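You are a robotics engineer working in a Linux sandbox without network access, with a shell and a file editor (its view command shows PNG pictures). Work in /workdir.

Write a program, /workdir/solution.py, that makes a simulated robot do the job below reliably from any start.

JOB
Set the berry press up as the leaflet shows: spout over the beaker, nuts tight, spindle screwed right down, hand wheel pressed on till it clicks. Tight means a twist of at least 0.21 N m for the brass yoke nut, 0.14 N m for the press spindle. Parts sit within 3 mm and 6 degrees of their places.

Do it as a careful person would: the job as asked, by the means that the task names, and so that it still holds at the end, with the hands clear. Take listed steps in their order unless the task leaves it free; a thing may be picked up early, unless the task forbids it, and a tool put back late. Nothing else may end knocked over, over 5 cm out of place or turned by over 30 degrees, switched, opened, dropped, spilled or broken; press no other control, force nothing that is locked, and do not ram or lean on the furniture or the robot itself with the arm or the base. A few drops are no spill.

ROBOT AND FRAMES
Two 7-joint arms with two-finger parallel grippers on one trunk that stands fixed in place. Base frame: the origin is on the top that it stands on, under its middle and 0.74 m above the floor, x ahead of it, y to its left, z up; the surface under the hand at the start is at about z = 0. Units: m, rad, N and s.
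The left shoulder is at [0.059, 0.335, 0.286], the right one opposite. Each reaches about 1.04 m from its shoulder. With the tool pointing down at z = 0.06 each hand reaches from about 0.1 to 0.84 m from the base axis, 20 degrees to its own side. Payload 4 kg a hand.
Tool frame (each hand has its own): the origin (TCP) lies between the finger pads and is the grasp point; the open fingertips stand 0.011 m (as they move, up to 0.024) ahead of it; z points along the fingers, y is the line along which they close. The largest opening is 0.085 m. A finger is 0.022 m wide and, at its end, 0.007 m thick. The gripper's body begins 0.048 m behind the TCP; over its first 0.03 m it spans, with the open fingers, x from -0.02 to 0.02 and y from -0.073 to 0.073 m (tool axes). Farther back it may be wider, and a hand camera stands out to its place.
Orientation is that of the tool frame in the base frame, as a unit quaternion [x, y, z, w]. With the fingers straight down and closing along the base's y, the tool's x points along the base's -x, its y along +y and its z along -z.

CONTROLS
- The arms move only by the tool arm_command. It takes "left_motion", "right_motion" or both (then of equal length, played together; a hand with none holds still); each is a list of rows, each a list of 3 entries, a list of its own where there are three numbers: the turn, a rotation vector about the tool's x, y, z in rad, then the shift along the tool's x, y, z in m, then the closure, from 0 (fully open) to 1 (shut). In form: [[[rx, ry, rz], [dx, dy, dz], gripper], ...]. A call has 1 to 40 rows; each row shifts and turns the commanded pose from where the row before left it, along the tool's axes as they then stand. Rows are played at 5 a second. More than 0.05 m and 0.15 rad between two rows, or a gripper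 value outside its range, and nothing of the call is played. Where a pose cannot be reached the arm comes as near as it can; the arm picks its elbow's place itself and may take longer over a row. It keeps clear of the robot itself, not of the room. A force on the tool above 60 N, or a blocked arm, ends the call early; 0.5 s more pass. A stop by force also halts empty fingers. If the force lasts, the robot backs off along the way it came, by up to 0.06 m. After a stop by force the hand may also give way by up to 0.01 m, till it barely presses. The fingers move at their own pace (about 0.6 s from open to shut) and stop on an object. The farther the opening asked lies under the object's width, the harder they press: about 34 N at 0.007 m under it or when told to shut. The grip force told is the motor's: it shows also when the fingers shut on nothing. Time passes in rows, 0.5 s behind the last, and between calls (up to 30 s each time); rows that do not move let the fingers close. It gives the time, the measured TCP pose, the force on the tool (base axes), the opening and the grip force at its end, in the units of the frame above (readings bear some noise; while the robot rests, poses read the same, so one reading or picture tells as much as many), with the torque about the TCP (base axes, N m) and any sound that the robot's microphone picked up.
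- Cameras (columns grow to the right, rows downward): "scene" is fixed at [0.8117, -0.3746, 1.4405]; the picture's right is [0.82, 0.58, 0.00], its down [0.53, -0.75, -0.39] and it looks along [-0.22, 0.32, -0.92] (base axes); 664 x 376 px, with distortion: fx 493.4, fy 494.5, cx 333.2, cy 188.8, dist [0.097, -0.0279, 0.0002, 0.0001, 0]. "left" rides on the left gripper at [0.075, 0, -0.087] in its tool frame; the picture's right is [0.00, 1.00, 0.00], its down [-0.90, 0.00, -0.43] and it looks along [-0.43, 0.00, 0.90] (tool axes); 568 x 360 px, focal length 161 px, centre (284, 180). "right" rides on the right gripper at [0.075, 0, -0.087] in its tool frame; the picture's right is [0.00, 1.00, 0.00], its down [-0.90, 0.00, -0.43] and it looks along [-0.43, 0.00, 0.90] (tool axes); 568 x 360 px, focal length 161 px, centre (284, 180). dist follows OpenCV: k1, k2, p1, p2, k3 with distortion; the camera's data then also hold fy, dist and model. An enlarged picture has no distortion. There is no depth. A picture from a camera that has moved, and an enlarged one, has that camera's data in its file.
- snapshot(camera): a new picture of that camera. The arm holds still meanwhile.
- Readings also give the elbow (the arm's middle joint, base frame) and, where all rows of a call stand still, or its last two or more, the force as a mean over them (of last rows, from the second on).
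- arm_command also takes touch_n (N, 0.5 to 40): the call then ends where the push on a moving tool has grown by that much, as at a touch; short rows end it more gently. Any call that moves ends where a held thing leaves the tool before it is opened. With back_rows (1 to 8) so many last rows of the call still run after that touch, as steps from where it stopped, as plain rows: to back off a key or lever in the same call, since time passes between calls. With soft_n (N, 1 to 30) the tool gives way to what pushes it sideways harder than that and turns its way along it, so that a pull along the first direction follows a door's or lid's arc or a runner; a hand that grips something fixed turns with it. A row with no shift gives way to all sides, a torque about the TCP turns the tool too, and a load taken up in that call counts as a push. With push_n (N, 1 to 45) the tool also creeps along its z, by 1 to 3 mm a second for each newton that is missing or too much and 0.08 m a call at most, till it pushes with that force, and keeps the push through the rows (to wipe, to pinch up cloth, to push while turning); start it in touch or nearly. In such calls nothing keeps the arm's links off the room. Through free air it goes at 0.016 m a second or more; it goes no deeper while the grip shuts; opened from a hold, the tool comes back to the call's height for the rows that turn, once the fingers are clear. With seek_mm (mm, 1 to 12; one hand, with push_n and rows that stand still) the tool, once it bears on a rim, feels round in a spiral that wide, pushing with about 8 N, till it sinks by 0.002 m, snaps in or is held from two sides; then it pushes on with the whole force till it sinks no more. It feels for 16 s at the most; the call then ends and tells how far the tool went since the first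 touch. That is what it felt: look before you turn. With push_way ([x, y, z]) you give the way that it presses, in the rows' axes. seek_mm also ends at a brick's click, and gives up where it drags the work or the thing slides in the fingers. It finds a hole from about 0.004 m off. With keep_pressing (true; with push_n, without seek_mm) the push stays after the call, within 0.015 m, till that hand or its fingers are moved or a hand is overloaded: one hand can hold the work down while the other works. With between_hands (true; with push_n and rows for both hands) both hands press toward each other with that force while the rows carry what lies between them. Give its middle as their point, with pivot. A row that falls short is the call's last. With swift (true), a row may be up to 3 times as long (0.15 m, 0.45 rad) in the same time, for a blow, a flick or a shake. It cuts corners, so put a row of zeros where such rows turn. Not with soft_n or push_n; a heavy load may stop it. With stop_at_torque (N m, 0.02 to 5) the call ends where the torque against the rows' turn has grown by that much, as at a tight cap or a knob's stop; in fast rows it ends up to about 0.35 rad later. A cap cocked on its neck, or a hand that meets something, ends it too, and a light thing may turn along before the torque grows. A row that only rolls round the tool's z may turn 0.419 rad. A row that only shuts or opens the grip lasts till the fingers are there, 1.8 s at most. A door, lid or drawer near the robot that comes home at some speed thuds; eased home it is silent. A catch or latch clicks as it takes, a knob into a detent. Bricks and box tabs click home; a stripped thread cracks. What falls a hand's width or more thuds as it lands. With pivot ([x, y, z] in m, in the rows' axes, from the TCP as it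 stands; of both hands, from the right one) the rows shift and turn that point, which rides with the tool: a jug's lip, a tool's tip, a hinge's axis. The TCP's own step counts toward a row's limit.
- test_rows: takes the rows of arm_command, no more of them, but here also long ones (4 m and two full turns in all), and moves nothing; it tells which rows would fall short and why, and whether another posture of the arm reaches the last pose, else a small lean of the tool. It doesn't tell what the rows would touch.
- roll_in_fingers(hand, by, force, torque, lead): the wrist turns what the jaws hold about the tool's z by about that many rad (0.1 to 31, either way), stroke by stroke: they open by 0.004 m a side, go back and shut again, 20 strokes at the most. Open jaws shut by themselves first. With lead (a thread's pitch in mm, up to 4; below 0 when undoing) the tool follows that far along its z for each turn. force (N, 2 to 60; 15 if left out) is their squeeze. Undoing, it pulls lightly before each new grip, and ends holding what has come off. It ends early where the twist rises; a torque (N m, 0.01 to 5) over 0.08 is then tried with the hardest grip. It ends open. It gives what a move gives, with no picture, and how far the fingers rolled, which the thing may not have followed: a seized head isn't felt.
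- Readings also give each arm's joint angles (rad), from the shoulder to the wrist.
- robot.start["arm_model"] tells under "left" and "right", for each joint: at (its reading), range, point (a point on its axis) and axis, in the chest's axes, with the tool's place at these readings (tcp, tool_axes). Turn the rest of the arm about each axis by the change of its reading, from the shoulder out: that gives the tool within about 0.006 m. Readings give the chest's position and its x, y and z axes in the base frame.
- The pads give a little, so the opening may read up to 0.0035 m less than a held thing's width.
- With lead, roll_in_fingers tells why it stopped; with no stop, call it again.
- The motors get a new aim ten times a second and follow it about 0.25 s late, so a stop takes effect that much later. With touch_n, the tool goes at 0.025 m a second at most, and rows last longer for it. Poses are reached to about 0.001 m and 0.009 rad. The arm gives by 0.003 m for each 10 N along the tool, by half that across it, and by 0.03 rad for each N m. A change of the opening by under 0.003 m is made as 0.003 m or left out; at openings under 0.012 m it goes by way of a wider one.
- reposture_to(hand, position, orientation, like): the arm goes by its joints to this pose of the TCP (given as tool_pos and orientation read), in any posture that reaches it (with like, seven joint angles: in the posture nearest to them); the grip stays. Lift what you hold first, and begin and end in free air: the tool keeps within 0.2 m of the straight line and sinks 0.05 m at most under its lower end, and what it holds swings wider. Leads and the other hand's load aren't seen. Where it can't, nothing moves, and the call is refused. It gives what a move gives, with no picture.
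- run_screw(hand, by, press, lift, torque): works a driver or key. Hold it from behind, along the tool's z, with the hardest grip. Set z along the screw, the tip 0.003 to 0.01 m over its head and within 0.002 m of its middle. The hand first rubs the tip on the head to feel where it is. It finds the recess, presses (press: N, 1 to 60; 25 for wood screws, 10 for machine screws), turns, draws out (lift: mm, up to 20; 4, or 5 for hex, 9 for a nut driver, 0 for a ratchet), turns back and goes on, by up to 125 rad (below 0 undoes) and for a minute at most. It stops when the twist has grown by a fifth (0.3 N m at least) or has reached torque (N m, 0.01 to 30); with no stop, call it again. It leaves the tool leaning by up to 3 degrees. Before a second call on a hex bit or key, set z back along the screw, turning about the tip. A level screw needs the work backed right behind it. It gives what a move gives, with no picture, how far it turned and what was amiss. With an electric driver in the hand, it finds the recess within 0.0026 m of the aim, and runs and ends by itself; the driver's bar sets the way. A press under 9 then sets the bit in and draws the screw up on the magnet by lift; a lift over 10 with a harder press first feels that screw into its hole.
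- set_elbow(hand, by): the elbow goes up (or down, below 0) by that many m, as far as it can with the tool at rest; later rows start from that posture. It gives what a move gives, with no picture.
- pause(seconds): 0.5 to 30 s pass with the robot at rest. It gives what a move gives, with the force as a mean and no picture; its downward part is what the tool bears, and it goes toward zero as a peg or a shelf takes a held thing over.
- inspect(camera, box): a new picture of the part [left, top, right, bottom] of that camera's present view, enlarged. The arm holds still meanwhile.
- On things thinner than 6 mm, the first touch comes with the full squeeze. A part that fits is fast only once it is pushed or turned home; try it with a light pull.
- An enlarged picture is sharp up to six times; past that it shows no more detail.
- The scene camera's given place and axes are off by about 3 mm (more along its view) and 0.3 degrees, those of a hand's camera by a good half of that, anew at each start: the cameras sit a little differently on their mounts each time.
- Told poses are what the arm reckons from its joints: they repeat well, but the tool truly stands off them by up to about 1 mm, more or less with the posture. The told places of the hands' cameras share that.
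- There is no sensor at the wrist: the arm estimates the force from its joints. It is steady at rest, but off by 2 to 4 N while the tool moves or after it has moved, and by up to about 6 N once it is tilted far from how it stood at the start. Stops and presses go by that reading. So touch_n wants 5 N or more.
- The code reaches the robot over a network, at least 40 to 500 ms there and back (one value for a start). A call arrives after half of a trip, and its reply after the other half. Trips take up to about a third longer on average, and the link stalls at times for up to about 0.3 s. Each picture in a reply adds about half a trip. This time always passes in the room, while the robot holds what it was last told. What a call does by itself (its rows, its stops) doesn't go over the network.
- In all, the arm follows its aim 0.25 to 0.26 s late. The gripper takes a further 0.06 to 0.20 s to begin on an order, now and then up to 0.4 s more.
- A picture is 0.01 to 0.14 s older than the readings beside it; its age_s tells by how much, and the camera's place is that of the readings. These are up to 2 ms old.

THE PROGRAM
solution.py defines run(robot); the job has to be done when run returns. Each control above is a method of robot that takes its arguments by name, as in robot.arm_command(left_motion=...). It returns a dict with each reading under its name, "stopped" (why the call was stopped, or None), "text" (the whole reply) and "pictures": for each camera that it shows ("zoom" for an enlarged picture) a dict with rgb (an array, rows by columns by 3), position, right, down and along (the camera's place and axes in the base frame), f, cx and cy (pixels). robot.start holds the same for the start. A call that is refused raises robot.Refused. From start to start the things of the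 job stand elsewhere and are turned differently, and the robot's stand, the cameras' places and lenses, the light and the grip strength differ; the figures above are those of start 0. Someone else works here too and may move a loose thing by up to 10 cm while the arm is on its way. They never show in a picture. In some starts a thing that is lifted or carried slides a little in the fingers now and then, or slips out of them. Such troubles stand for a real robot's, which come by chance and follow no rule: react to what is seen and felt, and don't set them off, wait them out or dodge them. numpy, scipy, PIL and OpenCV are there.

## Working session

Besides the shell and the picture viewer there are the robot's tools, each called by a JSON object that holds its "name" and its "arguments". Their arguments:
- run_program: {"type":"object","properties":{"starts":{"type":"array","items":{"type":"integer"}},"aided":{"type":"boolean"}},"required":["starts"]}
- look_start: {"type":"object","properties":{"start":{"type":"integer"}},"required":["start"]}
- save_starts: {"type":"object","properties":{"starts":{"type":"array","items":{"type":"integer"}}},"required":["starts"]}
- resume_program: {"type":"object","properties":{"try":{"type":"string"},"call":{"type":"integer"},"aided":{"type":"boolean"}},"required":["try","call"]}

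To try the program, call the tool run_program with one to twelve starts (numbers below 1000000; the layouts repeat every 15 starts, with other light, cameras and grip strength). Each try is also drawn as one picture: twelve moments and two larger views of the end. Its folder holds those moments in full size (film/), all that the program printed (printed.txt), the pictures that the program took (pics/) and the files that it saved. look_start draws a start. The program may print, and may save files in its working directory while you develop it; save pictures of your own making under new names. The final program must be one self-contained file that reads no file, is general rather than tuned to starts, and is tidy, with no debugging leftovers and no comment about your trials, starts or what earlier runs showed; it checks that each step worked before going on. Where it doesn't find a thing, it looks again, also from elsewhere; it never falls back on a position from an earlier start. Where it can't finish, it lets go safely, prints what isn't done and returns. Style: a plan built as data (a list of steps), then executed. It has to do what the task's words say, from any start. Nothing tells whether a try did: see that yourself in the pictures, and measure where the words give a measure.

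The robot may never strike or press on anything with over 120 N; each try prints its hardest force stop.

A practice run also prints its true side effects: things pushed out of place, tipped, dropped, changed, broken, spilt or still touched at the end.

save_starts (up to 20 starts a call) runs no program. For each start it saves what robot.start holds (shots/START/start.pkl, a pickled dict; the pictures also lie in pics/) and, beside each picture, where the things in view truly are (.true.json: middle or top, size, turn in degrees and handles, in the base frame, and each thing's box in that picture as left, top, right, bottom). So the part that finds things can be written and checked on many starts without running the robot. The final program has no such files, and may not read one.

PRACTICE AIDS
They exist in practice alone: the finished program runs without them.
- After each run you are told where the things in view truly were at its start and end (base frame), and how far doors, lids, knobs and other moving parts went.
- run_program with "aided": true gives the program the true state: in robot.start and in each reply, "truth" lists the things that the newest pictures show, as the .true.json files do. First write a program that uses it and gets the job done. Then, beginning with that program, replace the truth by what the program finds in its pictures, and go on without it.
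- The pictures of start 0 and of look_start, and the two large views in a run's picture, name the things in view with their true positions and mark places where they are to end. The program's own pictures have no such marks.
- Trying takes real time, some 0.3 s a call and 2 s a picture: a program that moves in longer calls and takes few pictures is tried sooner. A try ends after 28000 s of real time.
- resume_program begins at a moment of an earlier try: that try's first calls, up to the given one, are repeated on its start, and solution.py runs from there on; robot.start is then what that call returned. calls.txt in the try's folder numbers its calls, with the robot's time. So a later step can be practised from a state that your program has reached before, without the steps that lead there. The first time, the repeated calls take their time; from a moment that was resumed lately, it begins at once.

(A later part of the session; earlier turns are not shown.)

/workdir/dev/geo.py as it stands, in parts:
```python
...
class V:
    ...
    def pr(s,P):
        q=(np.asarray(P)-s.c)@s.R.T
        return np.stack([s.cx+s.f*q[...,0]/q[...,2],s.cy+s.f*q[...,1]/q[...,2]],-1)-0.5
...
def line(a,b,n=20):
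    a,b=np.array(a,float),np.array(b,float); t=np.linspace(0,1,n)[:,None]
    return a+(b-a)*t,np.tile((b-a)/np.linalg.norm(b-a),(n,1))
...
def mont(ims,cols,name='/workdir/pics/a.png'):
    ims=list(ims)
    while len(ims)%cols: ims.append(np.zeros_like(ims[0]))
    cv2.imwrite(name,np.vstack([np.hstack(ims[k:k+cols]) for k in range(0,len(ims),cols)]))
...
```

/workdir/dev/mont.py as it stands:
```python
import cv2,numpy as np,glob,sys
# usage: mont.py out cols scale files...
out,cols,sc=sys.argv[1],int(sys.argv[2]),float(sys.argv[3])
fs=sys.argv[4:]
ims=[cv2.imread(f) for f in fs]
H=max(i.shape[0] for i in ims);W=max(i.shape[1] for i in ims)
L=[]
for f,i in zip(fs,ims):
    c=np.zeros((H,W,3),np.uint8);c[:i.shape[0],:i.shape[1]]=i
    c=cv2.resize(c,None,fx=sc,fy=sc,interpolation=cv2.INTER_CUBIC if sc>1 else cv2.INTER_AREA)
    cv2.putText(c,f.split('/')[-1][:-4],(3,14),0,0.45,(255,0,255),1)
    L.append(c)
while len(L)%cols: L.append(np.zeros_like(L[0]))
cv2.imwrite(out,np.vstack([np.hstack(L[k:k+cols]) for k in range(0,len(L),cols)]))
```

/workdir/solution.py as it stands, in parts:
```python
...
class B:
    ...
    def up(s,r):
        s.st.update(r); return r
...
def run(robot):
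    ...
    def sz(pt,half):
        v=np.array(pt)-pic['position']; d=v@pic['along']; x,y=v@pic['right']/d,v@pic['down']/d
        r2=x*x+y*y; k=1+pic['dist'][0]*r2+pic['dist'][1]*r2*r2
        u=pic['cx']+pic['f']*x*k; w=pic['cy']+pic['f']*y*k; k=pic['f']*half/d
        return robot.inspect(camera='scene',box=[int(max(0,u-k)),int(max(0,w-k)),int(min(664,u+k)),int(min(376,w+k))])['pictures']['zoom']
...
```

{"name": "run_program", "arguments": {"starts": [6,1,7,9,10,14,13], "aided": true}}

```text
start 6: the program ran to its end; ended at 15 s after 13 calls; force stops 0; side effects: none; picture: runs/008_start6/film.png
truly, at the start (base frame, m): berry press frame middle [0.499, 0.01, 0.116], turned -171.0 degrees; juice beaker middle [0.459, -0.217, 0.028], turned -113.0 degrees; juice pan middle [0.21, -0.119, 0.016], turned -96.0 degrees; currant basket middle [0.717, -0.016, 0.038], turned -66.0 degrees; press plate middle [0.615, -0.161, 0.014], turned -25.0 degrees; pressure block middle [0.836, -0.107, 0.015], turned -35.0 degrees; press yoke middle [0.229, 0.196, 0.011], turned -70.0 degrees; brass yoke nut middle [0.344, 0.016, 0.009], turned -152.0 degrees; brass yoke nut middle [0.344, -0.056, 0.009], turned -149.0 degrees; press spindle middle [0.744, 0.174, 0.011], turned -75.0 degrees; black hand wheel middle [0.879, 0.068, 0.014], turned -59.0 degrees; press leaflet middle [0.524, 0.316, 0.133], turned 0.0 degrees; spindle holder middle [0.68, 0.1, 0.02], turned 0.0 degrees
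truly, at the end (base frame, m): berry press frame middle [0.499, 0.01, 0.116], turned -171.0 degrees; juice beaker middle [0.459, -0.217, 0.028], turned -113.0 degrees; juice pan middle [0.21, -0.119, 0.016], turned -96.0 degrees; currant basket middle [0.717, -0.016, 0.038], turned -66.0 degrees; press plate middle [0.615, -0.161, 0.014], turned -25.0 degrees; pressure block middle [0.836, -0.107, 0.015], turned -35.0 degrees; press yoke middle [0.229, 0.196, 0.011], turned -70.0 degrees; brass yoke nut middle [0.344, 0.016, 0.009], turned -152.0 degrees; brass yoke nut middle [0.344, -0.056, 0.009], turned -149.0 degrees; press spindle middle [0.744, 0.174, 0.011], turned -75.0 degrees; black hand wheel middle [0.879, 0.068, 0.014], turned -59.0 degrees; press leaflet middle [0.524, 0.316, 0.133], turned 0.0 degrees; spindle holder middle [0.68, 0.1, 0.02], turned 0.0 degrees

start 1: the program ran to its end; ended at 6 s after 4 calls; force stops 0; side effects: none; picture: runs/008_start1/film.png
truly, at the start (base frame, m): berry press frame middle [0.486, 0.031, 0.116], turned -177.0 degrees; juice beaker middle [0.567, -0.13, 0.028], turned 42.0 degrees; juice pan middle [0.18, -0.139, 0.016], turned -36.0 degrees; currant basket middle [0.517, -0.233, 0.038], turned 87.0 degrees; press plate middle [0.681, -0.274, 0.014], turned 3.0 degrees; pressure block middle [0.741, -0.153, 0.015], turned -91.0 degrees; press yoke middle [0.161, 0.125, 0.011], turned -8.0 degrees; brass yoke nut middle [0.372, -0.122, 0.009], turned -55.0 degrees; brass yoke nut middle [0.334, 0.037, 0.009], turned -179.0 degrees; press spindle middle [0.728, 0.094, 0.015], turned 176.0 degrees; black hand wheel middle [0.918, 0.1, 0.014], turned -165.0 degrees; press leaflet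 middle [0.51, 0.308, 0.133], turned 0.0 degrees; spindle holder middle [0.728, 0.041, 0.02], turned 25.0 degrees
truly, at the end (base frame, m): berry press frame middle [0.486, 0.031, 0.116], turned -177.0 degrees; juice beaker middle [0.567, -0.13, 0.028], turned 42.0 degrees; juice pan middle [0.18, -0.139, 0.016], turned -36.0 degrees; currant basket middle [0.517, -0.233, 0.038], turned 87.0 degrees; press plate middle [0.681, -0.274, 0.014], turned 3.0 degrees; pressure block middle [0.741, -0.153, 0.015], turned -91.0 degrees; press yoke middle [0.161, 0.125, 0.011], turned -8.0 degrees; brass yoke nut middle [0.372, -0.122, 0.009], turned -55.0 degrees; brass yoke nut middle [0.334, 0.037, 0.009], turned -179.0 degrees; press spindle middle [0.728, 0.094, 0.015], turned 176.0 degrees; black hand wheel middle [0.918, 0.1, 0.014], turned -165.0 degrees; spindle holder middle [0.728, 0.041, 0.02], turned 25.0 degrees; press leaflet middle [0.51, 0.308, 0.133], turned 0.0 degrees

start 7: the program ran to its end; ended at 4 s after 4 calls; force stops 0; side effects: none; picture: runs/008_start7/film.png
truly, at the start (base frame, m): berry press frame middle [0.515, -0.11, 0.116], turned 95.0 degrees; juice beaker middle [0.287, -0.109, 0.028], turned 149.0 degrees; juice pan middle [0.137, -0.042, 0.016], turned 166.0 degrees; currant basket middle [0.477, 0.099, 0.038], turned 46.0 degrees; press plate middle [0.75, -0.201, 0.014], turned -157.0 degrees; pressure block middle [0.82, -0.098, 0.015], turned -67.0 degrees; press yoke middle [0.308, 0.152, 0.011], turned 0.0 degrees; brass yoke nut middle [0.362, 0.097, 0.009], turned -81.0 degrees; brass yoke nut middle [0.255, 0.018, 0.009], turned 165.0 degrees; press spindle middle [0.725, 0.06,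 0.017], turned 169.0 degrees; black hand wheel middle [0.909, 0.059, 0.014], turned 93.0 degrees; press leaflet middle [0.543, 0.3, 0.133], turned 3.0 degrees; spindle holder middle [0.707, 0.026, 0.02], turned 15.0 degrees
truly, at the end (base frame, m): berry press frame middle [0.515, -0.11, 0.116], turned 95.0 degrees; juice beaker middle [0.287, -0.109, 0.028], turned 149.0 degrees; juice pan middle [0.137, -0.042, 0.016], turned 166.0 degrees; currant basket middle [0.477, 0.099, 0.038], turned 46.0 degrees; press plate middle [0.75, -0.201, 0.014], turned -157.0 degrees; pressure block middle [0.82, -0.098, 0.015], turned -67.0 degrees; press yoke middle [0.308, 0.152, 0.011], turned 0.0 degrees; brass yoke nut middle [0.362, 0.097, 0.009], turned -81.0 degrees; brass yoke nut middle [0.255, 0.018, 0.009], turned 165.0 degrees; press spindle middle [0.725, 0.06, 0.017], turned 169.0 degrees; black hand wheel middle [0.909, 0.059, 0.014], turned 93.0 degrees; spindle holder middle [0.707, 0.026, 0.02], turned 15.0 degrees; press leaflet middle [0.543, 0.3, 0.133], turned 3.0 degrees

start 9: the program ran to its end; ended at 4 s after 4 calls; force stops 0; side effects: none; picture: runs/008_start9/film.png
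truly, at the start (base frame, m): berry press frame middle [0.342, -0.076, 0.116], turned -92.0 degrees; juice beaker middle [0.185, 0.008, 0.028], turned 154.0 degrees; juice pan middle [0.271, 0.279, 0.016], turned -21.0 degrees; currant basket middle [0.15, -0.107, 0.038], turned -94.0 degrees; press plate middle [0.316, -0.253, 0.014], turned 83.0 degrees; pressure block middle [0.47, -0.344, 0.015], turned 136.0 degrees; press yoke middle [0.463, 0.255, 0.011], turned -100.0 degrees; brass yoke nut middle [0.321, 0.141, 0.009], turned 103.0 degrees; brass yoke nut middle [0.382, 0.098, 0.009], turned -164.0 degrees; press spindle middle [0.503, -0.184, 0.015], turned 75.0 degrees; black hand wheel middle [0.615, -0.369, 0.014], turned -44.0 degrees; spindle holder middle [0.45, -0.23, 0.02], turned -90.0 degrees; press leaflet middle [0.664, -0.07, 0.133], turned -89.0 degrees
truly, at the end (base frame, m): berry press frame middle [0.342, -0.076, 0.116], turned -92.0 degrees; juice beaker middle [0.185, 0.008, 0.028], turned 154.0 degrees; juice pan middle [0.271, 0.279, 0.016], turned -21.0 degrees; currant basket middle [0.15, -0.107, 0.038], turned -94.0 degrees; press plate middle [0.316, -0.253, 0.014], turned 83.0 degrees; pressure block middle [0.47, -0.344, 0.015], turned 136.0 degrees; press yoke middle [0.463, 0.255, 0.011], turned -100.0 degrees; brass yoke nut middle [0.321, 0.141, 0.009], turned 103.0 degrees; brass yoke nut middle [0.382, 0.098, 0.009], turned -164.0 degrees; press spindle middle [0.503, -0.184, 0.015], turned 75.0 degrees; black hand wheel middle [0.615, -0.369, 0.014], turned -44.0 degrees; press leaflet middle [0.664, -0.07, 0.133], turned -89.0 degrees; spindle holder middle [0.45, -0.23, 0.02], turned -90.0 degrees

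start 10: the program ran to its end; ended at 4 s after 4 calls; force stops 0; side effects: none; picture: runs/008_start10/film.png
truly, at the start (base frame, m): berry press frame middle [0.514, -0.025, 0.116], turned 4.0 degrees; juice beaker middle [0.349, -0.14, 0.028], turned -137.0 degrees; juice pan middle [0.221, -0.022, 0.016], turned 86.0 degrees; currant basket middle [0.618, -0.205, 0.038], turned -20.0 degrees; press plate middle [0.774, -0.167, 0.014], turned 32.0 degrees; pressure block middle [0.53, 0.133, 0.015], turned 95.0 degrees; press yoke middle [0.219, 0.109, 0.011], turned 2.0 degrees; brass yoke nut middle [0.485, -0.163, 0.009], turned -136.0 degrees; brass yoke nut middle [0.371, -0.055, 0.009], turned 167.0 degrees; press spindle middle [0.673, 0.061, 0.015], turned -47.0 degrees; black hand wheel middle [0.925, 0.043, 0.014], turned -74.0 degrees; press leaflet middle [0.462, 0.296, 0.133], turned 1.0 degrees
truly, at the end (base frame, m): berry press frame middle [0.514, -0.025, 0.116], turned 4.0 degrees; juice beaker middle [0.349, -0.14, 0.028], turned -137.0 degrees; juice pan middle [0.221, -0.022, 0.016], turned 86.0 degrees; currant basket middle [0.618, -0.205, 0.038], turned -20.0 degrees; press plate middle [0.774, -0.167, 0.014], turned 32.0 degrees; pressure block middle [0.53, 0.133, 0.015], turned 95.0 degrees; press yoke middle [0.219, 0.109, 0.011], turned 2.0 degrees; brass yoke nut middle [0.485, -0.163, 0.009], turned -136.0 degrees; brass yoke nut middle [0.371, -0.055, 0.009], turned 167.0 degrees; press spindle middle [0.673, 0.061, 0.015], turned -47.0 degrees; black hand wheel middle [0.925, 0.043, 0.014], turned -74.0 degrees; spindle holder middle [0.713, 0.112, 0.02], turned -32.0 degrees; press leaflet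 middle [0.462, 0.296, 0.133], turned 1.0 degrees

start 14: the program ran to its end; ended at 3 s after 4 calls; force stops 0; side effects: none; picture: runs/008_start14/film.png
truly, at the start (base frame, m): berry press frame middle [0.49, 0.015, 0.116], turned 180.0 degrees; juice beaker middle [0.628, 0.083, 0.028], turned 177.0 degrees; juice pan middle [0.866, -0.005, 0.016], turned -80.0 degrees; currant basket middle [0.302, 0.104, 0.038], turned -8.0 degrees; press plate middle [0.134, 0.088, 0.014], turned -28.0 degrees; pressure block middle [0.147, -0.006, 0.015], turned 175.0 degrees; press yoke middle [0.637, -0.149, 0.011], turned -8.0 degrees; brass yoke nut middle [0.646, -0.062, 0.009], turned 139.0 degrees; brass yoke nut middle [0.437, -0.133, 0.009], turned 72.0 degrees; press spindle middle [0.293, -0.102, 0.018], turned 29.0 degrees; black hand wheel middle [0.184, -0.188, 0.014], turned -146.0 degrees; press leaflet middle [0.484, -0.307, 0.133], turned 177.0 degrees; spindle holder middle [0.32, -0.1, 0.02], turned -180.0 degrees
truly, at the end (base frame, m): berry press frame middle [0.49, 0.015, 0.116], turned 180.0 degrees; juice beaker middle [0.628, 0.083, 0.028], turned 177.0 degrees; juice pan middle [0.866, -0.005, 0.016], turned -80.0 degrees; currant basket middle [0.302, 0.104, 0.038], turned -8.0 degrees; press plate middle [0.134, 0.088, 0.014], turned -28.0 degrees; pressure block middle [0.147, -0.006, 0.015], turned 175.0 degrees; press yoke middle [0.637, -0.149, 0.011], turned -8.0 degrees; brass yoke nut middle [0.646, -0.062, 0.009], turned 139.0 degrees; brass yoke nut middle [0.437, -0.133, 0.009], turned 72.0 degrees; press spindle middle [0.293, -0.102, 0.018], turned 29.0 degrees; black hand wheel middle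 [0.184, -0.188, 0.014], turned -146.0 degrees; spindle holder middle [0.32, -0.1, 0.02], turned -180.0 degrees; press leaflet middle [0.484, -0.307, 0.133], turned 177.0 degrees

start 13: the program ran to its end; ended at 4 s after 4 calls; force stops 0; side effects: none; picture: runs/008_start13/film.png
truly, at the start (base frame, m): berry press frame middle [0.492, 0.064, 0.116], turned 98.0 degrees; juice beaker middle [0.427, -0.214, 0.028], turned 61.0 degrees; juice pan middle [0.183, -0.104, 0.016], turned 172.0 degrees; currant basket middle [0.707, 0.0, 0.038], turned 178.0 degrees; press plate middle [0.672, -0.213, 0.014], turned 161.0 degrees; pressure block middle [0.842, 0.13, 0.015], turned 121.0 degrees; press yoke middle [0.184, 0.237, 0.011], turned -96.0 degrees; brass yoke nut middle [0.354, -0.012, 0.009], turned 176.0 degrees; brass yoke nut middle [0.354, 0.096, 0.009], turned 158.0 degrees; press spindle middle [0.731, 0.095, 0.015], turned -50.0 degrees; black hand wheel middle [0.846, -0.01, 0.014], turned 171.0 degrees; press leaflet middle [0.486, 0.316, 0.133], turned 0.0 degrees; spindle holder middle [0.68, 0.1, 0.02], turned 0.0 degrees
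truly, at the end (base frame, m): berry press frame middle [0.492, 0.064, 0.116], turned 98.0 degrees; juice beaker middle [0.427, -0.214, 0.028], turned 61.0 degrees; juice pan middle [0.183, -0.104, 0.016], turned 172.0 degrees; currant basket middle [0.707, 0.0, 0.038], turned 178.0 degrees; press plate middle [0.672, -0.213, 0.014], turned 161.0 degrees; pressure block middle [0.842, 0.13, 0.015], turned 121.0 degrees; press yoke middle [0.184, 0.237, 0.011], turned -96.0 degrees; brass yoke nut middle [0.354, -0.012, 0.009], turned 176.0 degrees; brass yoke nut middle [0.354, 0.096, 0.009], turned 158.0 degrees; press spindle middle [0.731, 0.095, 0.015], turned -50.0 degrees; black hand wheel middle [0.846, -0.01, 0.014], turned 171.0 degrees; spindle holder middle [0.68, 0.1, 0.02], turned 0.0 degrees; press leaflet middle [0.486, 0.316, 0.133], turned 0.0 degrees
```

```bash
cd /workdir/dev; cat > m8.py <<'EOF'
from geo import *
log=pickle.load(open('/workdir/runs/008_start6/log.pkl','rb'))
ims=[]
for pic,(p,R),az in log:
    v=V(pic); e=np.array([-np.sin(az),np.cos(az)])
    g=np.arange(-0.12,0.12,0.0006); X,Z=np.meshgrid(g,np.arange(0.3,-0.04,-0.0006))
    uv=v.pr(np.stack([p[0]+X*e[0],p[1]+X*e[1],p[2]+Z],-1)).astype(np.float32)
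    im=cv2.remap(v.rgb,uv[...,0],uv[...,1],cv2.INTER_CUBIC)[...,::-1].copy()
    for x in np.arange(-0.12,0.13,0.02):
        for z in np.arange(-0.02,0.3,0.02):
            cv2.circle(im,(int((x+0.12)/0.0006),int((0.3-z)/0.0006)),1+(abs(x)<1e-6 or abs(z)<1e-6 or abs(abs(z-0.15)-0.05)<1e-6),(0,255,0),-1)
    ims.append(im)
mont(ims,4)
EOF
python3 m8.py; cd ..; python3 dev/mont.py pics/b.png 4 0.7 $(for s in 1 7 9 10 14 13; do ls runs/008_start$s/pics/*zoom.png; done)
```

```text
(no output)
```

View /workdir/pics/a.png

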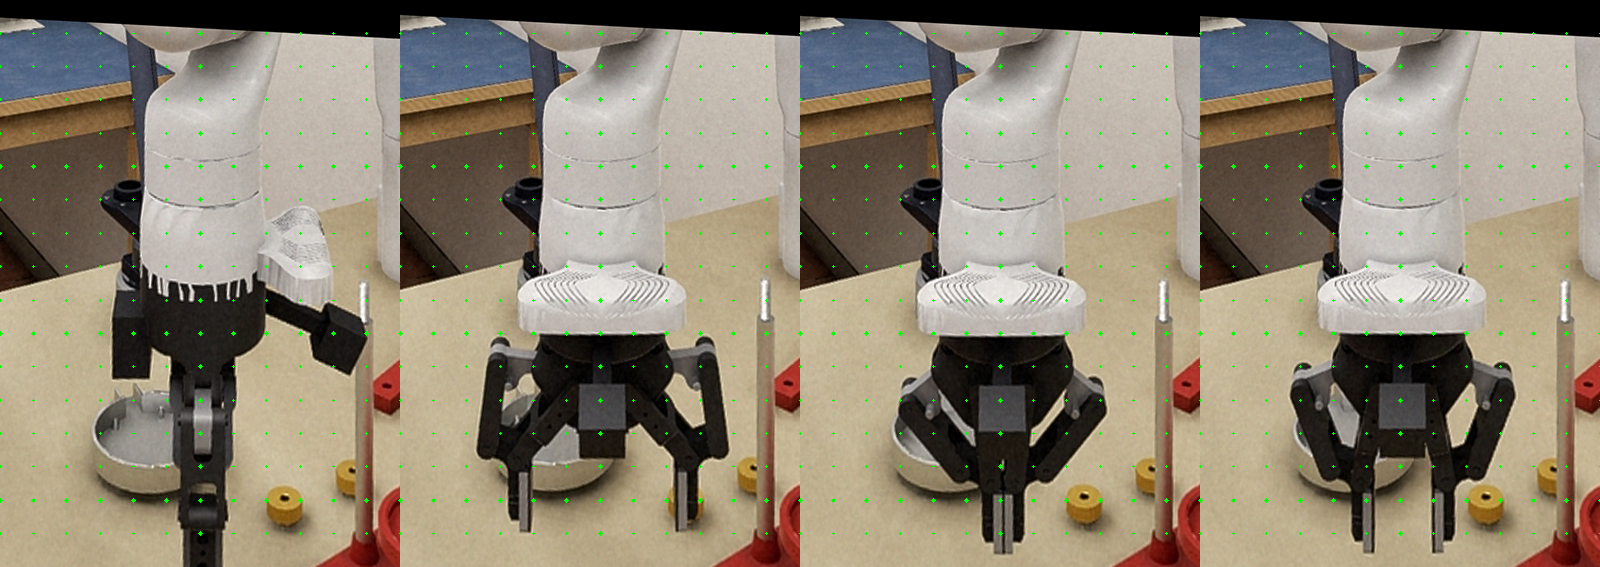

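View /workdir/pics/b.png

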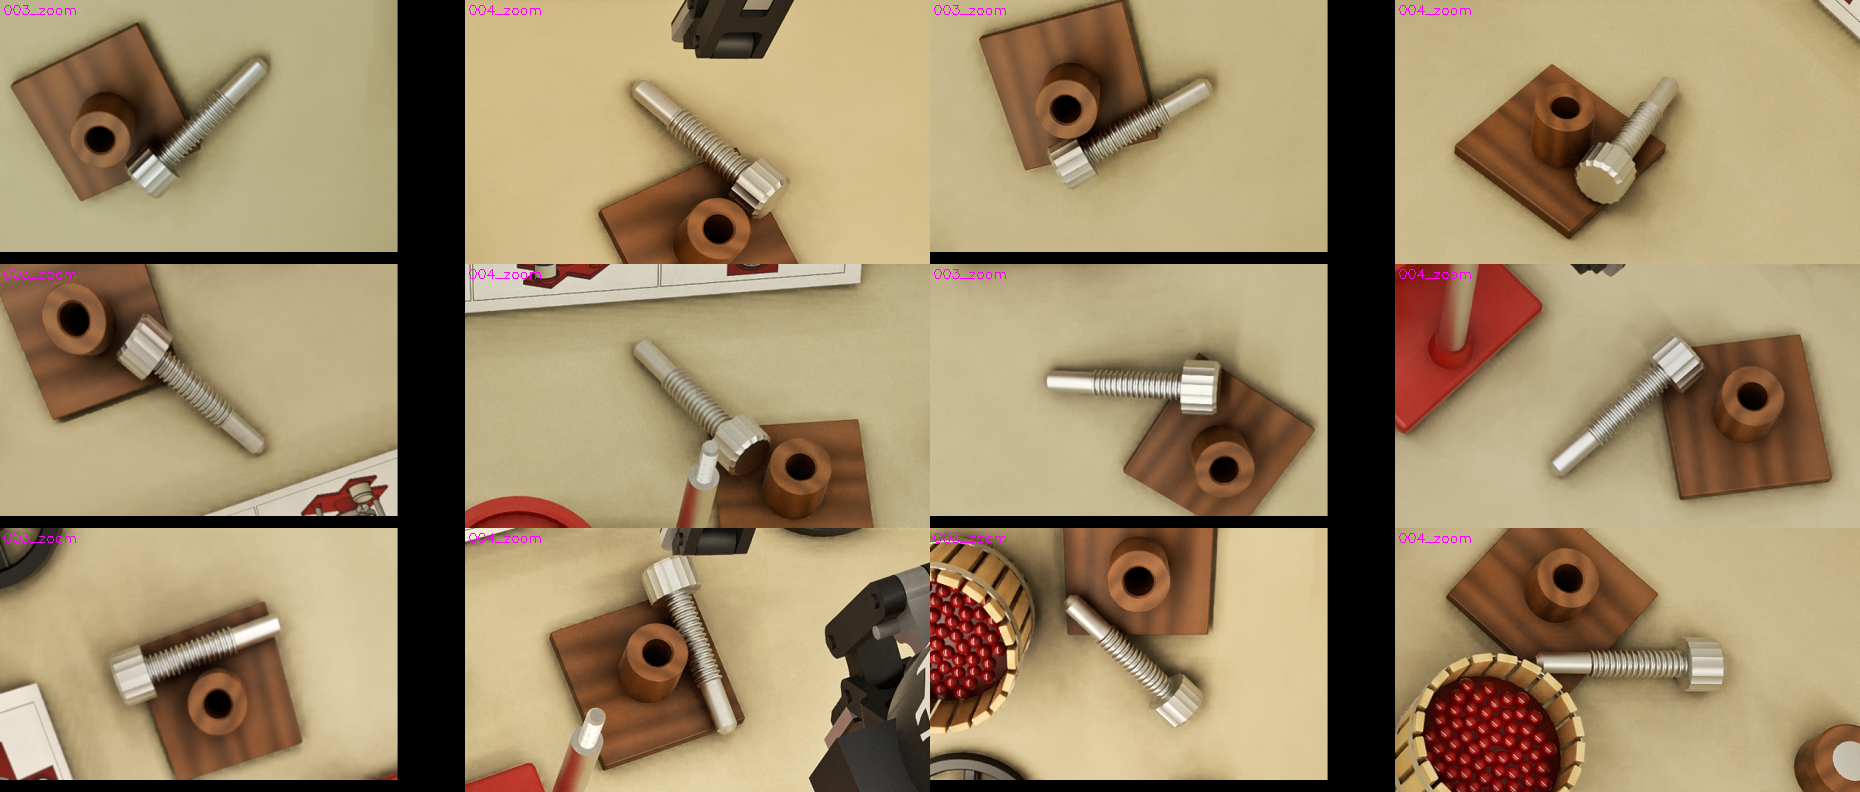

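```bash
cd /workdir
mkdir -p src; cat > src/a_geometry.py <<'EOF'
"""Set up the berry press as its leaflet shows.

PLAN, at the end of the file, lists the steps; run() carries them out. The parts are found by
their colours in a survey of the table, measured by their edges from close by, measured again in
the fingers, set down by touch and looked at once more before the next step begins.

A pose is a 4 x 4 matrix in the base frame. A part's origin is the foot of its axis, with z up.
"""
import itertools
from dataclasses import dataclass, field

import cv2
import numpy as np
from scipy.ndimage import gaussian_filter1d
from scipy.spatial.transform import Rotation

UP = np.array([0.0, 0.0, 1.0])


class Trouble(Exception):
    """A step did not go as it should."""


# ---------------------------------------------------------------------------------------------
# Geometry
# ---------------------------------------------------------------------------------------------

def rigid(six):
    """Pose(s) from a shift and a rotation vector."""
    six = np.asarray(six, float)
    flat = six.reshape(-1, 6)
    poses = np.tile(np.eye(4), (len(flat), 1, 1))
    poses[:, :3, :3] = Rotation.from_rotvec(flat[:, 3:]).as_matrix()
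    poses[:, :3, 3] = flat[:, :3]
    return poses.reshape(six.shape[:-1] + (4, 4))


def at(x=0.0, y=0.0, z=0.0, yaw=0.0):
    return rigid([x, y, z, 0, 0, yaw])


def pitched(angle):
    return rigid([0, 0, 0, 0, angle, 0])


DOWN = np.diag([1.0, -1.0, -1.0, 1.0])
inverse = np.linalg.inv
norm = np.linalg.norm


def carry(pose, points):
    """Points given in the frame(s) of pose, in the outer frame."""
    return np.asarray(points, float) @ np.swapaxes(pose[..., :3, :3], -1, -2) + pose[..., None, :3, 3]


def raised(pose, height):
    return at(z=height) @ pose


def turn_of(pose):
    return Rotation.from_matrix(pose[..., :3, :3]).as_rotvec()


def yaw_of(pose):
    return float(np.arctan2(pose[1, 0], pose[0, 0]))


def lean_of(pose):
    """Angle between the pose's z and the upright."""
    return float(np.arccos(np.clip(pose[2, 2], -1, 1)))


def wrap(angle):
    return (angle + np.pi) % (2 * np.pi) - np.pi


def swing(start, end):
    """Rotation vector of the shortest turn from one unit vector to another."""
    axis = np.cross(start, end)
    sine = norm(axis)
    return axis * (np.arctan2(sine, np.dot(start, end)) / sine if sine > 1e-9 else 0.0)


def span(half, step):
    count = int(round(half / step))
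    return np.arange(-count, count + 1) * step


def grid(*axes):
    return np.stack(np.meshgrid(*axes, indexing="ij"), -1).reshape(-1, len(axes)).astype(float)


def pillar(x, y, radius, top):
    """Signed distance to an upright cylinder that stands on the table."""
    def distance(p):
        return outside(np.hypot(p[..., 0] - x, p[..., 1] - y) - radius, p[..., 2] - top)
    return distance


def slab(x0, x1, y0, y1, top):
    """Signed distance to a box that stands on the table."""
    def distance(p):
        return outside(np.maximum(x0 - p[..., 0], p[..., 0] - x1),
                       np.maximum(y0 - p[..., 1], p[..., 1] - y1), p[..., 2] - top)
    return distance


def outside(*gaps):
    gaps = np.array(gaps)
    return norm(np.maximum(gaps, 0), axis=0) + np.minimum(gaps.max(0), 0)


EOF
cat > src/b_vision.py <<'EOF'
# ---------------------------------------------------------------------------------------------
# Pictures, and fitting a part's edges to them
# ---------------------------------------------------------------------------------------------

def ring(radius, z, x=0.0, y=0.0, count=48, arc=(0, 360)):
    """Edge points (place and direction) on a level circle."""
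    a = np.radians(arc[0] + (arc[1] - arc[0]) * (np.arange(count) + 0.5) / count)
    return np.c_[x + radius * np.cos(a), y + radius * np.sin(a), z + 0 * a, -np.sin(a), np.cos(a), 0 * a]


def stroke(start, end, count=12):
    """Edge points on a straight line."""
    way = np.subtract(end, start)
    return np.c_[np.linspace(start, end, count), np.tile(way / norm(way), (count, 1))]


def flanks(eye, radius, z0, z1, count=10):
    """Edge points on the outline of a cylinder about z, as it looks from eye."""
    off = np.arccos(min(1.0, radius / np.hypot(eye[0], eye[1])))
    sides = np.arctan2(eye[1], eye[0]) + np.array([-off, off])
    return np.vstack([stroke([radius * np.cos(a), radius * np.sin(a), z0],
                             [radius * np.cos(a), radius * np.sin(a), z1], count) for a in sides])


class View:
    """A picture, with the pose of its camera (x right, y down, z ahead)."""

    def __init__(self, picture, camera=None, tool=None, opening=0.0):
        self.rgb = np.asarray(picture["rgb"])
        self.focal = np.array([picture["f"], picture.get("fy", picture["f"])])
        self.centre = np.array([picture["cx"], picture["cy"]]) - 0.5
        self.bend = picture.get("dist", (0.0, 0.0))[:2]
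        self.size = np.array(self.rgb.shape[1::-1])
        if camera is None:
            camera = np.eye(4)
            camera[:3] = np.column_stack([picture[k] for k in ("right", "down", "along", "position")])
        self.camera, self.tool, self.opening = camera, tool, opening
        self.tones = np.sqrt(self.rgb.astype(np.float32))

    def pixels(self, points):
        """Pixels of points given in the camera's frame."""
        plane = points[..., :2] / np.maximum(points[..., 2:], 1e-3)
        if self.bend[0]:
            r2 = np.minimum((plane ** 2).sum(-1, keepdims=True), 1.5)
            plane = plane * (1 + self.bend[0] * r2 + self.bend[1] * r2 ** 2)
        return self.centre + self.focal * plane

    def shows(self, points):
        """Which points (camera's frame) are in the picture and not behind the camera's own hand."""
        spots = self.pixels(points)
        seen = ((spots > 2) & (spots < self.size - 3)).all(-1)
        if self.tool is not None:
            mount = inverse(self.tool) @ self.camera
            eye, rays = mount[:3, 3], points @ mount[:3, :3].T + 1e-9
            for low, high in hand_boxes(self.opening):
                first, last = (low - eye) / rays, (high - eye) / rays
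                enter, leave = np.minimum(first, last).max(-1), np.maximum(first, last).min(-1)
                seen &= (enter > leave) | (enter > 1) | (leave < 0)
        return seen

    def sample(self, image, spots):
        """Values of an image at rows and columns of pixels; nothing beyond its border."""
        spots = np.clip(spots, -9, 9999).astype(np.float32)
        return cv2.remap(image, spots[..., 0], spots[..., 1], cv2.INTER_LINEAR)

    def outline(self, relative, edges):
        """Pixels and unit directions of edge points, for pose(s) relative to the camera."""
        spots = self.pixels(carry(relative, edges[:, :3]))
        ways = self.pixels(carry(relative, edges[:, :3] + 1e-3 * edges[:, 3:])) - spots
        return spots, ways / (norm(ways, axis=-1, keepdims=True) + 1e-9)

    def agreement(self, relative, edges, blur):
        """For each of many poses, how well the picture's edges run along the model's (-1 to 1)."""
        depth = carry(relative[len(relative) // 2], edges[:, :3])[:, 2].mean()
        sigma = max(0.8, blur * self.focal[0] / depth)
        smooth = cv2.GaussianBlur(self.tones, (0, 0), 1.0)
        gx, gy = (cv2.Sobel(smooth, cv2.CV_32F, *order, scale=1 / 8) for order in ((1, 0), (0, 1)))
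        power = (gx ** 2 + gy ** 2).sum(2) + 0.12 ** 2
        grain = np.dstack([(gy ** 2 - gx ** 2).sum(2), -2 * (gx * gy).sum(2)]) / power[..., None]
        grain = cv2.GaussianBlur(grain, (0, 0), sigma)
        scores = []
        for chunk in np.array_split(relative, len(relative) // 2000 + 1):
            spots, ways = self.outline(chunk, edges)
            found = self.sample(grain, spots)
            scores.append((found[..., 0] * (ways[..., 0] ** 2 - ways[..., 1] ** 2)
                           + found[..., 1] * 2 * ways[..., 0] * ways[..., 1]).mean(1))
        return np.concatenate(scores)

    def find_edges(self, relative, edges, reach):
        """The picture's edge near each model point: pixel, normal, metres a pixel, found or not."""
        spots, ways = self.outline(relative, edges)
        normals = ways[:, ::-1] * [1, -1]
        scale = carry(relative, edges[:, :3])[:, 2] / self.focal[0]
        wide = np.maximum(reach / scale, 1.5)
        steps = span(wide.max() + 3, 0.5)
        lines = spots[:, None] + steps[:, None] * normals[:, None]
        profile = sum(self.sample(self.tones, lines + side * ways[:, None]) for side in (-1.5, 0, 1.5))
        slope = norm(gaussian_filter1d(profile, 1.6, axis=1, order=1), axis=2)
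        before, here, after = slope[:, :-2], slope[:, 1:-1], slope[:, 2:]
        away = steps[1:-1] / wide[:, None]
        peak = (here >= before) & (here > after) & (here > 0.12) & (abs(away) < 1)
        best = (peak * np.sqrt(here) * (1 - 0.6 * away ** 2)).argmax(1)
        pick = np.arange(len(spots)), best
        fine = 0.25 * (before[pick] - after[pick]) / (before[pick] - 2 * here[pick] + after[pick] - 1e-9)
        shift = steps[1:-1][best] + np.clip(fine, -0.5, 0.5)
        return spots + shift[:, None] * normals, normals, scale, peak[pick]


def visible_edges(view, relative, model):
    edges = model(inverse(relative)[:3, 3])
    return edges[view.shows(carry(relative, edges[:, :3]))]


def fit_edges(views, model, relatives, leeway, trials=None, reach=0.0012):
    """Fit the edges of a model to some views.

    relatives(x) gives the model's pose in each view's camera for the unknowns x, which are expected
    to lie within leeway of zero. The fit begins at the best of the trials. Returns x and the share
    of the model's visible edges that the pictures bear out.
    """
    leeway = np.asarray(leeway, float)
    x = np.zeros(len(leeway))
    if trials is not None:
        scores = np.zeros(len(trials))
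        for view, first, many in zip(views, relatives(x), relatives(trials)):
            edges = visible_edges(view, first, model)
            if len(edges):
                scores += view.agreement(many, edges[::len(edges) // 120 + 1], reach / 2)
        x = trials[scores.argmax()].copy()
    free = np.flatnonzero(leeway)
    nudges = np.vstack([np.zeros(len(x)), 1e-5 * np.eye(len(x))[free]])
    support = 0.0
    for width in reach * np.array([1.3, 1.0, 0.7, 0.5, 0.4]):
        sets = [visible_edges(view, relative, model) for view, relative in zip(views, relatives(x))]
        if min(len(edges) for edges in sets) < 10:
            return x, 0.0
        found = [view.find_edges(relative, edges, width)
                 for view, relative, edges in zip(views, relatives(x), sets)]
        for _ in range(4):
            rows, weights, good = [], [], []
            for view, many, edges, (spots, normals, scale, real) in zip(
                    views, relatives(x + nudges), sets, found):
                gaps = ((view.pixels(carry(many, edges[:, :3])) - spots) * normals).sum(-1) * scale
                slack = np.maximum(width / 3, 0.5 * scale)
                rows.append(gaps.T)
                weights.append(real / (1 + (gaps[0] / slack) ** 2) * 12 / len(edges) / 1.5e-4 ** 2)
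                good.append(real & (abs(gaps[0]) < np.maximum(3e-4, 0.8 * scale)))
            rows, weights = np.vstack(rows), np.concatenate(weights)
            slopes = (rows[:, 1:] - rows[:, :1]) / 1e-5
            stiff = leeway[free] ** -2
            x[free] -= np.linalg.solve(slopes.T * weights @ slopes + np.diag(stiff),
                                       slopes.T * weights @ rows[:, 0] + stiff * x[free])
            support = float(np.concatenate(good).mean())
    return x, support


def fit_pose(views, model, guess, leeway, trials=None, axes=None, reach=0.0012):
    """The pose near guess that the views bear out best; the unknowns are shifts and turns in axes."""
    axes = guess if axes is None else axes
    rest = inverse(axes) @ guess
    leads = [inverse(view.camera) @ axes for view in views]
    x, support = fit_edges(views, model, lambda x: [lead @ rigid(x) @ rest for lead in leads],
                           leeway, trials, reach)
    return axes @ rigid(x) @ rest, support


EOF
cat > src/d_arm.py <<'EOF'
# ---------------------------------------------------------------------------------------------
# One arm: its reach, its outline, its moves and its camera
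# ---------------------------------------------------------------------------------------------

UPPER_ARM, FOREARM, HAND_LENGTH = 0.4208, 0.3143, 0.3095
FULL_OPENING = 0.0851
LENS = rigid([0.075, 0, -0.087, 0, -0.4445, 0]) @ at(yaw=np.pi / 2)
TOUCH = 6.0


def fingertip(opening):
    """How far the fingertips stand ahead of the TCP."""
    return np.sqrt(0.0571 ** 2 - (opening / 2 - 0.0054) ** 2) - 0.0324


def hand_boxes(opening):
    """Corners of boxes (tool frame) round what the hand hides from its own camera."""
    tip, half = fingertip(opening), opening / 2
    boxes = [(np.array([-0.04, -0.04, -0.15]), np.array([0.03, 0.04, -0.055]))]
    for wide, y0, y1, z0, z1 in ((0.012, half - 0.001, half + 0.013, tip - 0.04, tip + 0.001),
                                 (0.020, half - 0.006, half + 0.032, tip - 0.06, tip - 0.037),
                                 (0.020, 0.0, 0.07, -0.09, tip - 0.055)):
        boxes.append((np.array([-wide, y0, z0]), np.array([wide, y1, z1])))
        boxes.append((np.array([-wide, -y1, z0]), np.array([wide, -y0, z1])))
    return boxes


def hand_balls(opening):
    """Balls (tool frame: x, y, z, radius) that fill the hand and its camera."""
    tip, half = fingertip(opening), opening / 2
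    finger = [(x, half + radius, tip - back, radius) for x in (-0.0075, 0, 0.0075)
              for back, radius in ((0.0035, 0.0035), (0.011, 0.004), (0.02, 0.005), (0.03, 0.006))]
    finger += [(0, half + 0.011, tip - 0.044, 0.016), (0, half + 0.018, tip - 0.056, 0.016),
               (0, 0.034 + 0.55 * half, -0.06, 0.017), (0, 0.052 + 0.1 * half, -0.085, 0.015)]
    body = [(0, 0, -z, 0.039) for z in np.arange(0.085, 0.33, 0.03)]
    body += [(0.083, 0, -0.095, 0.024), (0.055, 0, -0.11, 0.016), (-0.04, 0, -0.088, 0.02)]
    body += [(0.06, y, -0.14, 0.025) for y in (-0.028, 0, 0.028)]
    finger = np.array(finger)
    return np.vstack([finger, finger * [1, -1, 1, 1], body])


def tool_pose(stance):
    """Pose(s) from stances: x, y, z, the lean about the base's x and y, and the heading of the tool's x."""
    stance = np.asarray(stance, float)
    return rigid(stance * [1, 1, 1, 1, 1, 0]) @ rigid(stance * [0, 0, 0, 0, 0, 1]) @ DOWN


def between(stances, step=0.02, turn=0.1, eased=False):
    """Stances along the straight legs from each stance to the next, the first one left out."""
    legs = []
    for start, end in zip(stances, stances[1:]):
        way = end - start
        count = max(norm(way[:3]) / step, (norm(way[3:5]) + abs(way[5])) / turn, 1)
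        pace = np.ones(int(np.ceil(count)))
        if eased:
            pace = np.r_[0.4, pace, 0.4]
        legs.append(start + np.cumsum(pace)[:, None] / pace.sum() * way)
    return np.vstack(legs)


class Arm:
    def __init__(self, robot, readings, name):
        self.robot, self.readings, self.name = robot, readings, name
        self.side = 1 if name == "left" else -1
        self.shoulder = np.array([0.059, 0.33 * self.side, 0.286])
        self.lens = LENS
        self.calibrated = False
        self.closure = 0.0
        self.load = None

    # What it reads

    def reading(self, name):
        return np.asarray(self.readings[f"{self.name}_{name}"], float)

    @property
    def pose(self):
        pose = np.eye(4)
        pose[:3, :3] = Rotation.from_quat(self.reading("orientation")).as_matrix()
        pose[:3, 3] = self.reading("tool_pos")
        return pose

    @property
    def opening(self):
        return float(self.reading("opening"))

    # What it can reach

    def bearing(self, poses):
        way = poses[..., :3, 3] - HAND_LENGTH * poses[..., :3, 2] - self.shoulder
        return np.arctan2(way[..., 1], way[..., 0])

    def stance(self, pose, twist=0.0):
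        """The stance of a pose, with the heading that leaves the wrist's twist nearest to twist."""
        lean = swing(-UP, pose[:3, 2])
        heading = yaw_of(rigid([0, 0, 0, *-lean]) @ pose)
        middle = self.bearing(pose) + twist
        return np.array([*pose[:3, 3], *lean[:2], middle + wrap(heading - middle)])

    def present(self):
        return self.stance(self.pose, -self.side * self.reading("joint angles")[6])

    def ease(self, stances):
        """How far the arm is from its limits at each stance, in about metres; below 0 is out of reach."""
        poses = tool_pose(stances)
        way = poses[..., :3, 3] - HAND_LENGTH * poses[..., :3, 2] - self.shoulder
        length = norm(way, axis=-1, keepdims=True)
        along = way / length
        over = UP - along[..., 2:] * along
        ahead = np.minimum((UPPER_ARM ** 2 - FOREARM ** 2 + length ** 2) / (2 * length), UPPER_ARM)
        elbow = ahead * along + np.sqrt(UPPER_ARM ** 2 - ahead ** 2) * over / norm(over, axis=-1, keepdims=True)
        forearm = (way - elbow) / norm(way - elbow, axis=-1, keepdims=True)
        bend = np.arccos(np.clip((forearm * poses[..., :3, 2]).sum(-1), -1, 1))
        twist = np.asarray(stances)[..., 5] - self.bearing(poses)
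        return np.min([0.727 - length[..., 0], length[..., 0] - 0.265, norm(way[..., :2], axis=-1) - 0.13,
                       0.2 * (1.98 - bend), 0.1 * (2.6 - abs(twist))], axis=0)

    def rows(self, stances):
        poses = np.concatenate([[self.pose], tool_pose(stances)])
        steps = inverse(poses[:-1]) @ poses[1:]
        return [[turn.tolist(), step[:3, 3].tolist(), self.closure] for turn, step in zip(turn_of(steps), steps)]

    def can_follow(self, stances):
        """Whether the robot's own check lets the arm go through these stances."""
        path = between([self.present(), *stances], step=0.25, turn=0.8)[:40]
        try:
            return "every row is in reach" in self.robot.test_rows(**{f"{self.name}_motion": self.rows(path)})
        except self.robot.Refused:
            return False

    # How it moves

    def call(self, control, **arguments):
        reply = getattr(self.robot, control)(**arguments)
        self.readings.update(reply)
        return reply

    def play(self, rows, **options):
        for first in range(0, len(rows), 40):
            reply = self.call("arm_command", **{f"{self.name}_motion": rows[first:first + 40]}, **options)
            if reply["stopped"]:
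                break
        return reply

    def still(self, count=1):
        return [[[0, 0, 0], [0, 0, 0], self.closure]] * count

    def follow(self, stances, step=0.04):
        """Go through the stances in free air."""
        path = between([self.present(), *stances], step, 0.14, eased=True)
        for piece in np.array_split(path, (len(path) + 38) // 39):
            reply = self.play(self.rows(piece) + self.still())
            if reply["stopped"]:
                raise Trouble(f"the {self.name} arm was stopped on its way: {reply['stopped']}")
        error = inverse(self.pose) @ tool_pose(path[-1])
        if norm(error[:3, 3]) > 0.006 or norm(turn_of(error)) > 0.04:
            raise Trouble(f"the {self.name} arm fell short")

    def glide(self, pose, step=0.02):
        """Go straight to a pose near by."""
        now = self.present()
        self.follow([self.stance(pose, now[5] - self.bearing(self.pose))], step)

    def settle(self, pose):
        """Go straight to a pose near by, and mend what is left over."""
        self.glide(pose)
        for _ in range(3):
            error = inverse(self.pose) @ pose
            if norm(error[:3, 3]) < 0.0003 and norm(turn_of(error)) < 0.004:
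                break
            self.play([[turn_of(error).tolist(), error[:3, 3].tolist(), self.closure]] + self.still())

    def sink(self, depth, force=TOUCH, step=0.001):
        """Go straight down by depth at most; tells whether something was touched on the way."""
        count = int(np.ceil(depth / step))
        row = [[0, 0, 0], (self.pose[:3, :3].T @ UP * -depth / count).tolist(), self.closure]
        return bool(self.play([row] * count, touch_n=force)["stopped"])

    def set_fingers(self, opening):
        self.closure = float(np.clip(1 - opening / FULL_OPENING, 0, 1))
        self.play(self.still(2))

    # What it sees

    def look(self, points=None, box=None):
        """An enlarged picture that holds the points (base frame), or of a box of pixels."""
        if box is None:
            seen = carry(inverse(self.pose @ self.lens), points)
            spots = np.array([284, 180]) + 161.1 * seen[:, :2] / np.maximum(seen[:, 2:], 0.01)
            low, high = spots.min(0), spots.max(0)
            half = max((high - low)[0] / 568, (high - low)[1] / 360, 1 / 6) * np.array([284, 180])
            half = np.minimum(half, [284, 180])
            middle = np.clip((low + high) / 2, half, [568, 360] - half)
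            box = [*(middle - half), *(middle + half)]
        reply = self.call("inspect", camera=self.name, box=[int(round(v)) for v in box])
        return View(reply["pictures"]["zoom"], self.pose @ self.lens, self.pose, self.opening)


EOF
python3 - <<'EOF'
exec(open('/workdir/src/a_geometry.py').read()+open('/workdir/src/b_vision.py').read()+open('/workdir/src/d_arm.py').read())
print(LENS.round(4))
EOF
```

```text
[[ 0.     -0.9028 -0.43    0.075 ]
 [ 1.      0.      0.      0.    ]
 [ 0.     -0.43    0.9028 -0.087 ]
 [ 0.      0.      0.      1.    ]]
```

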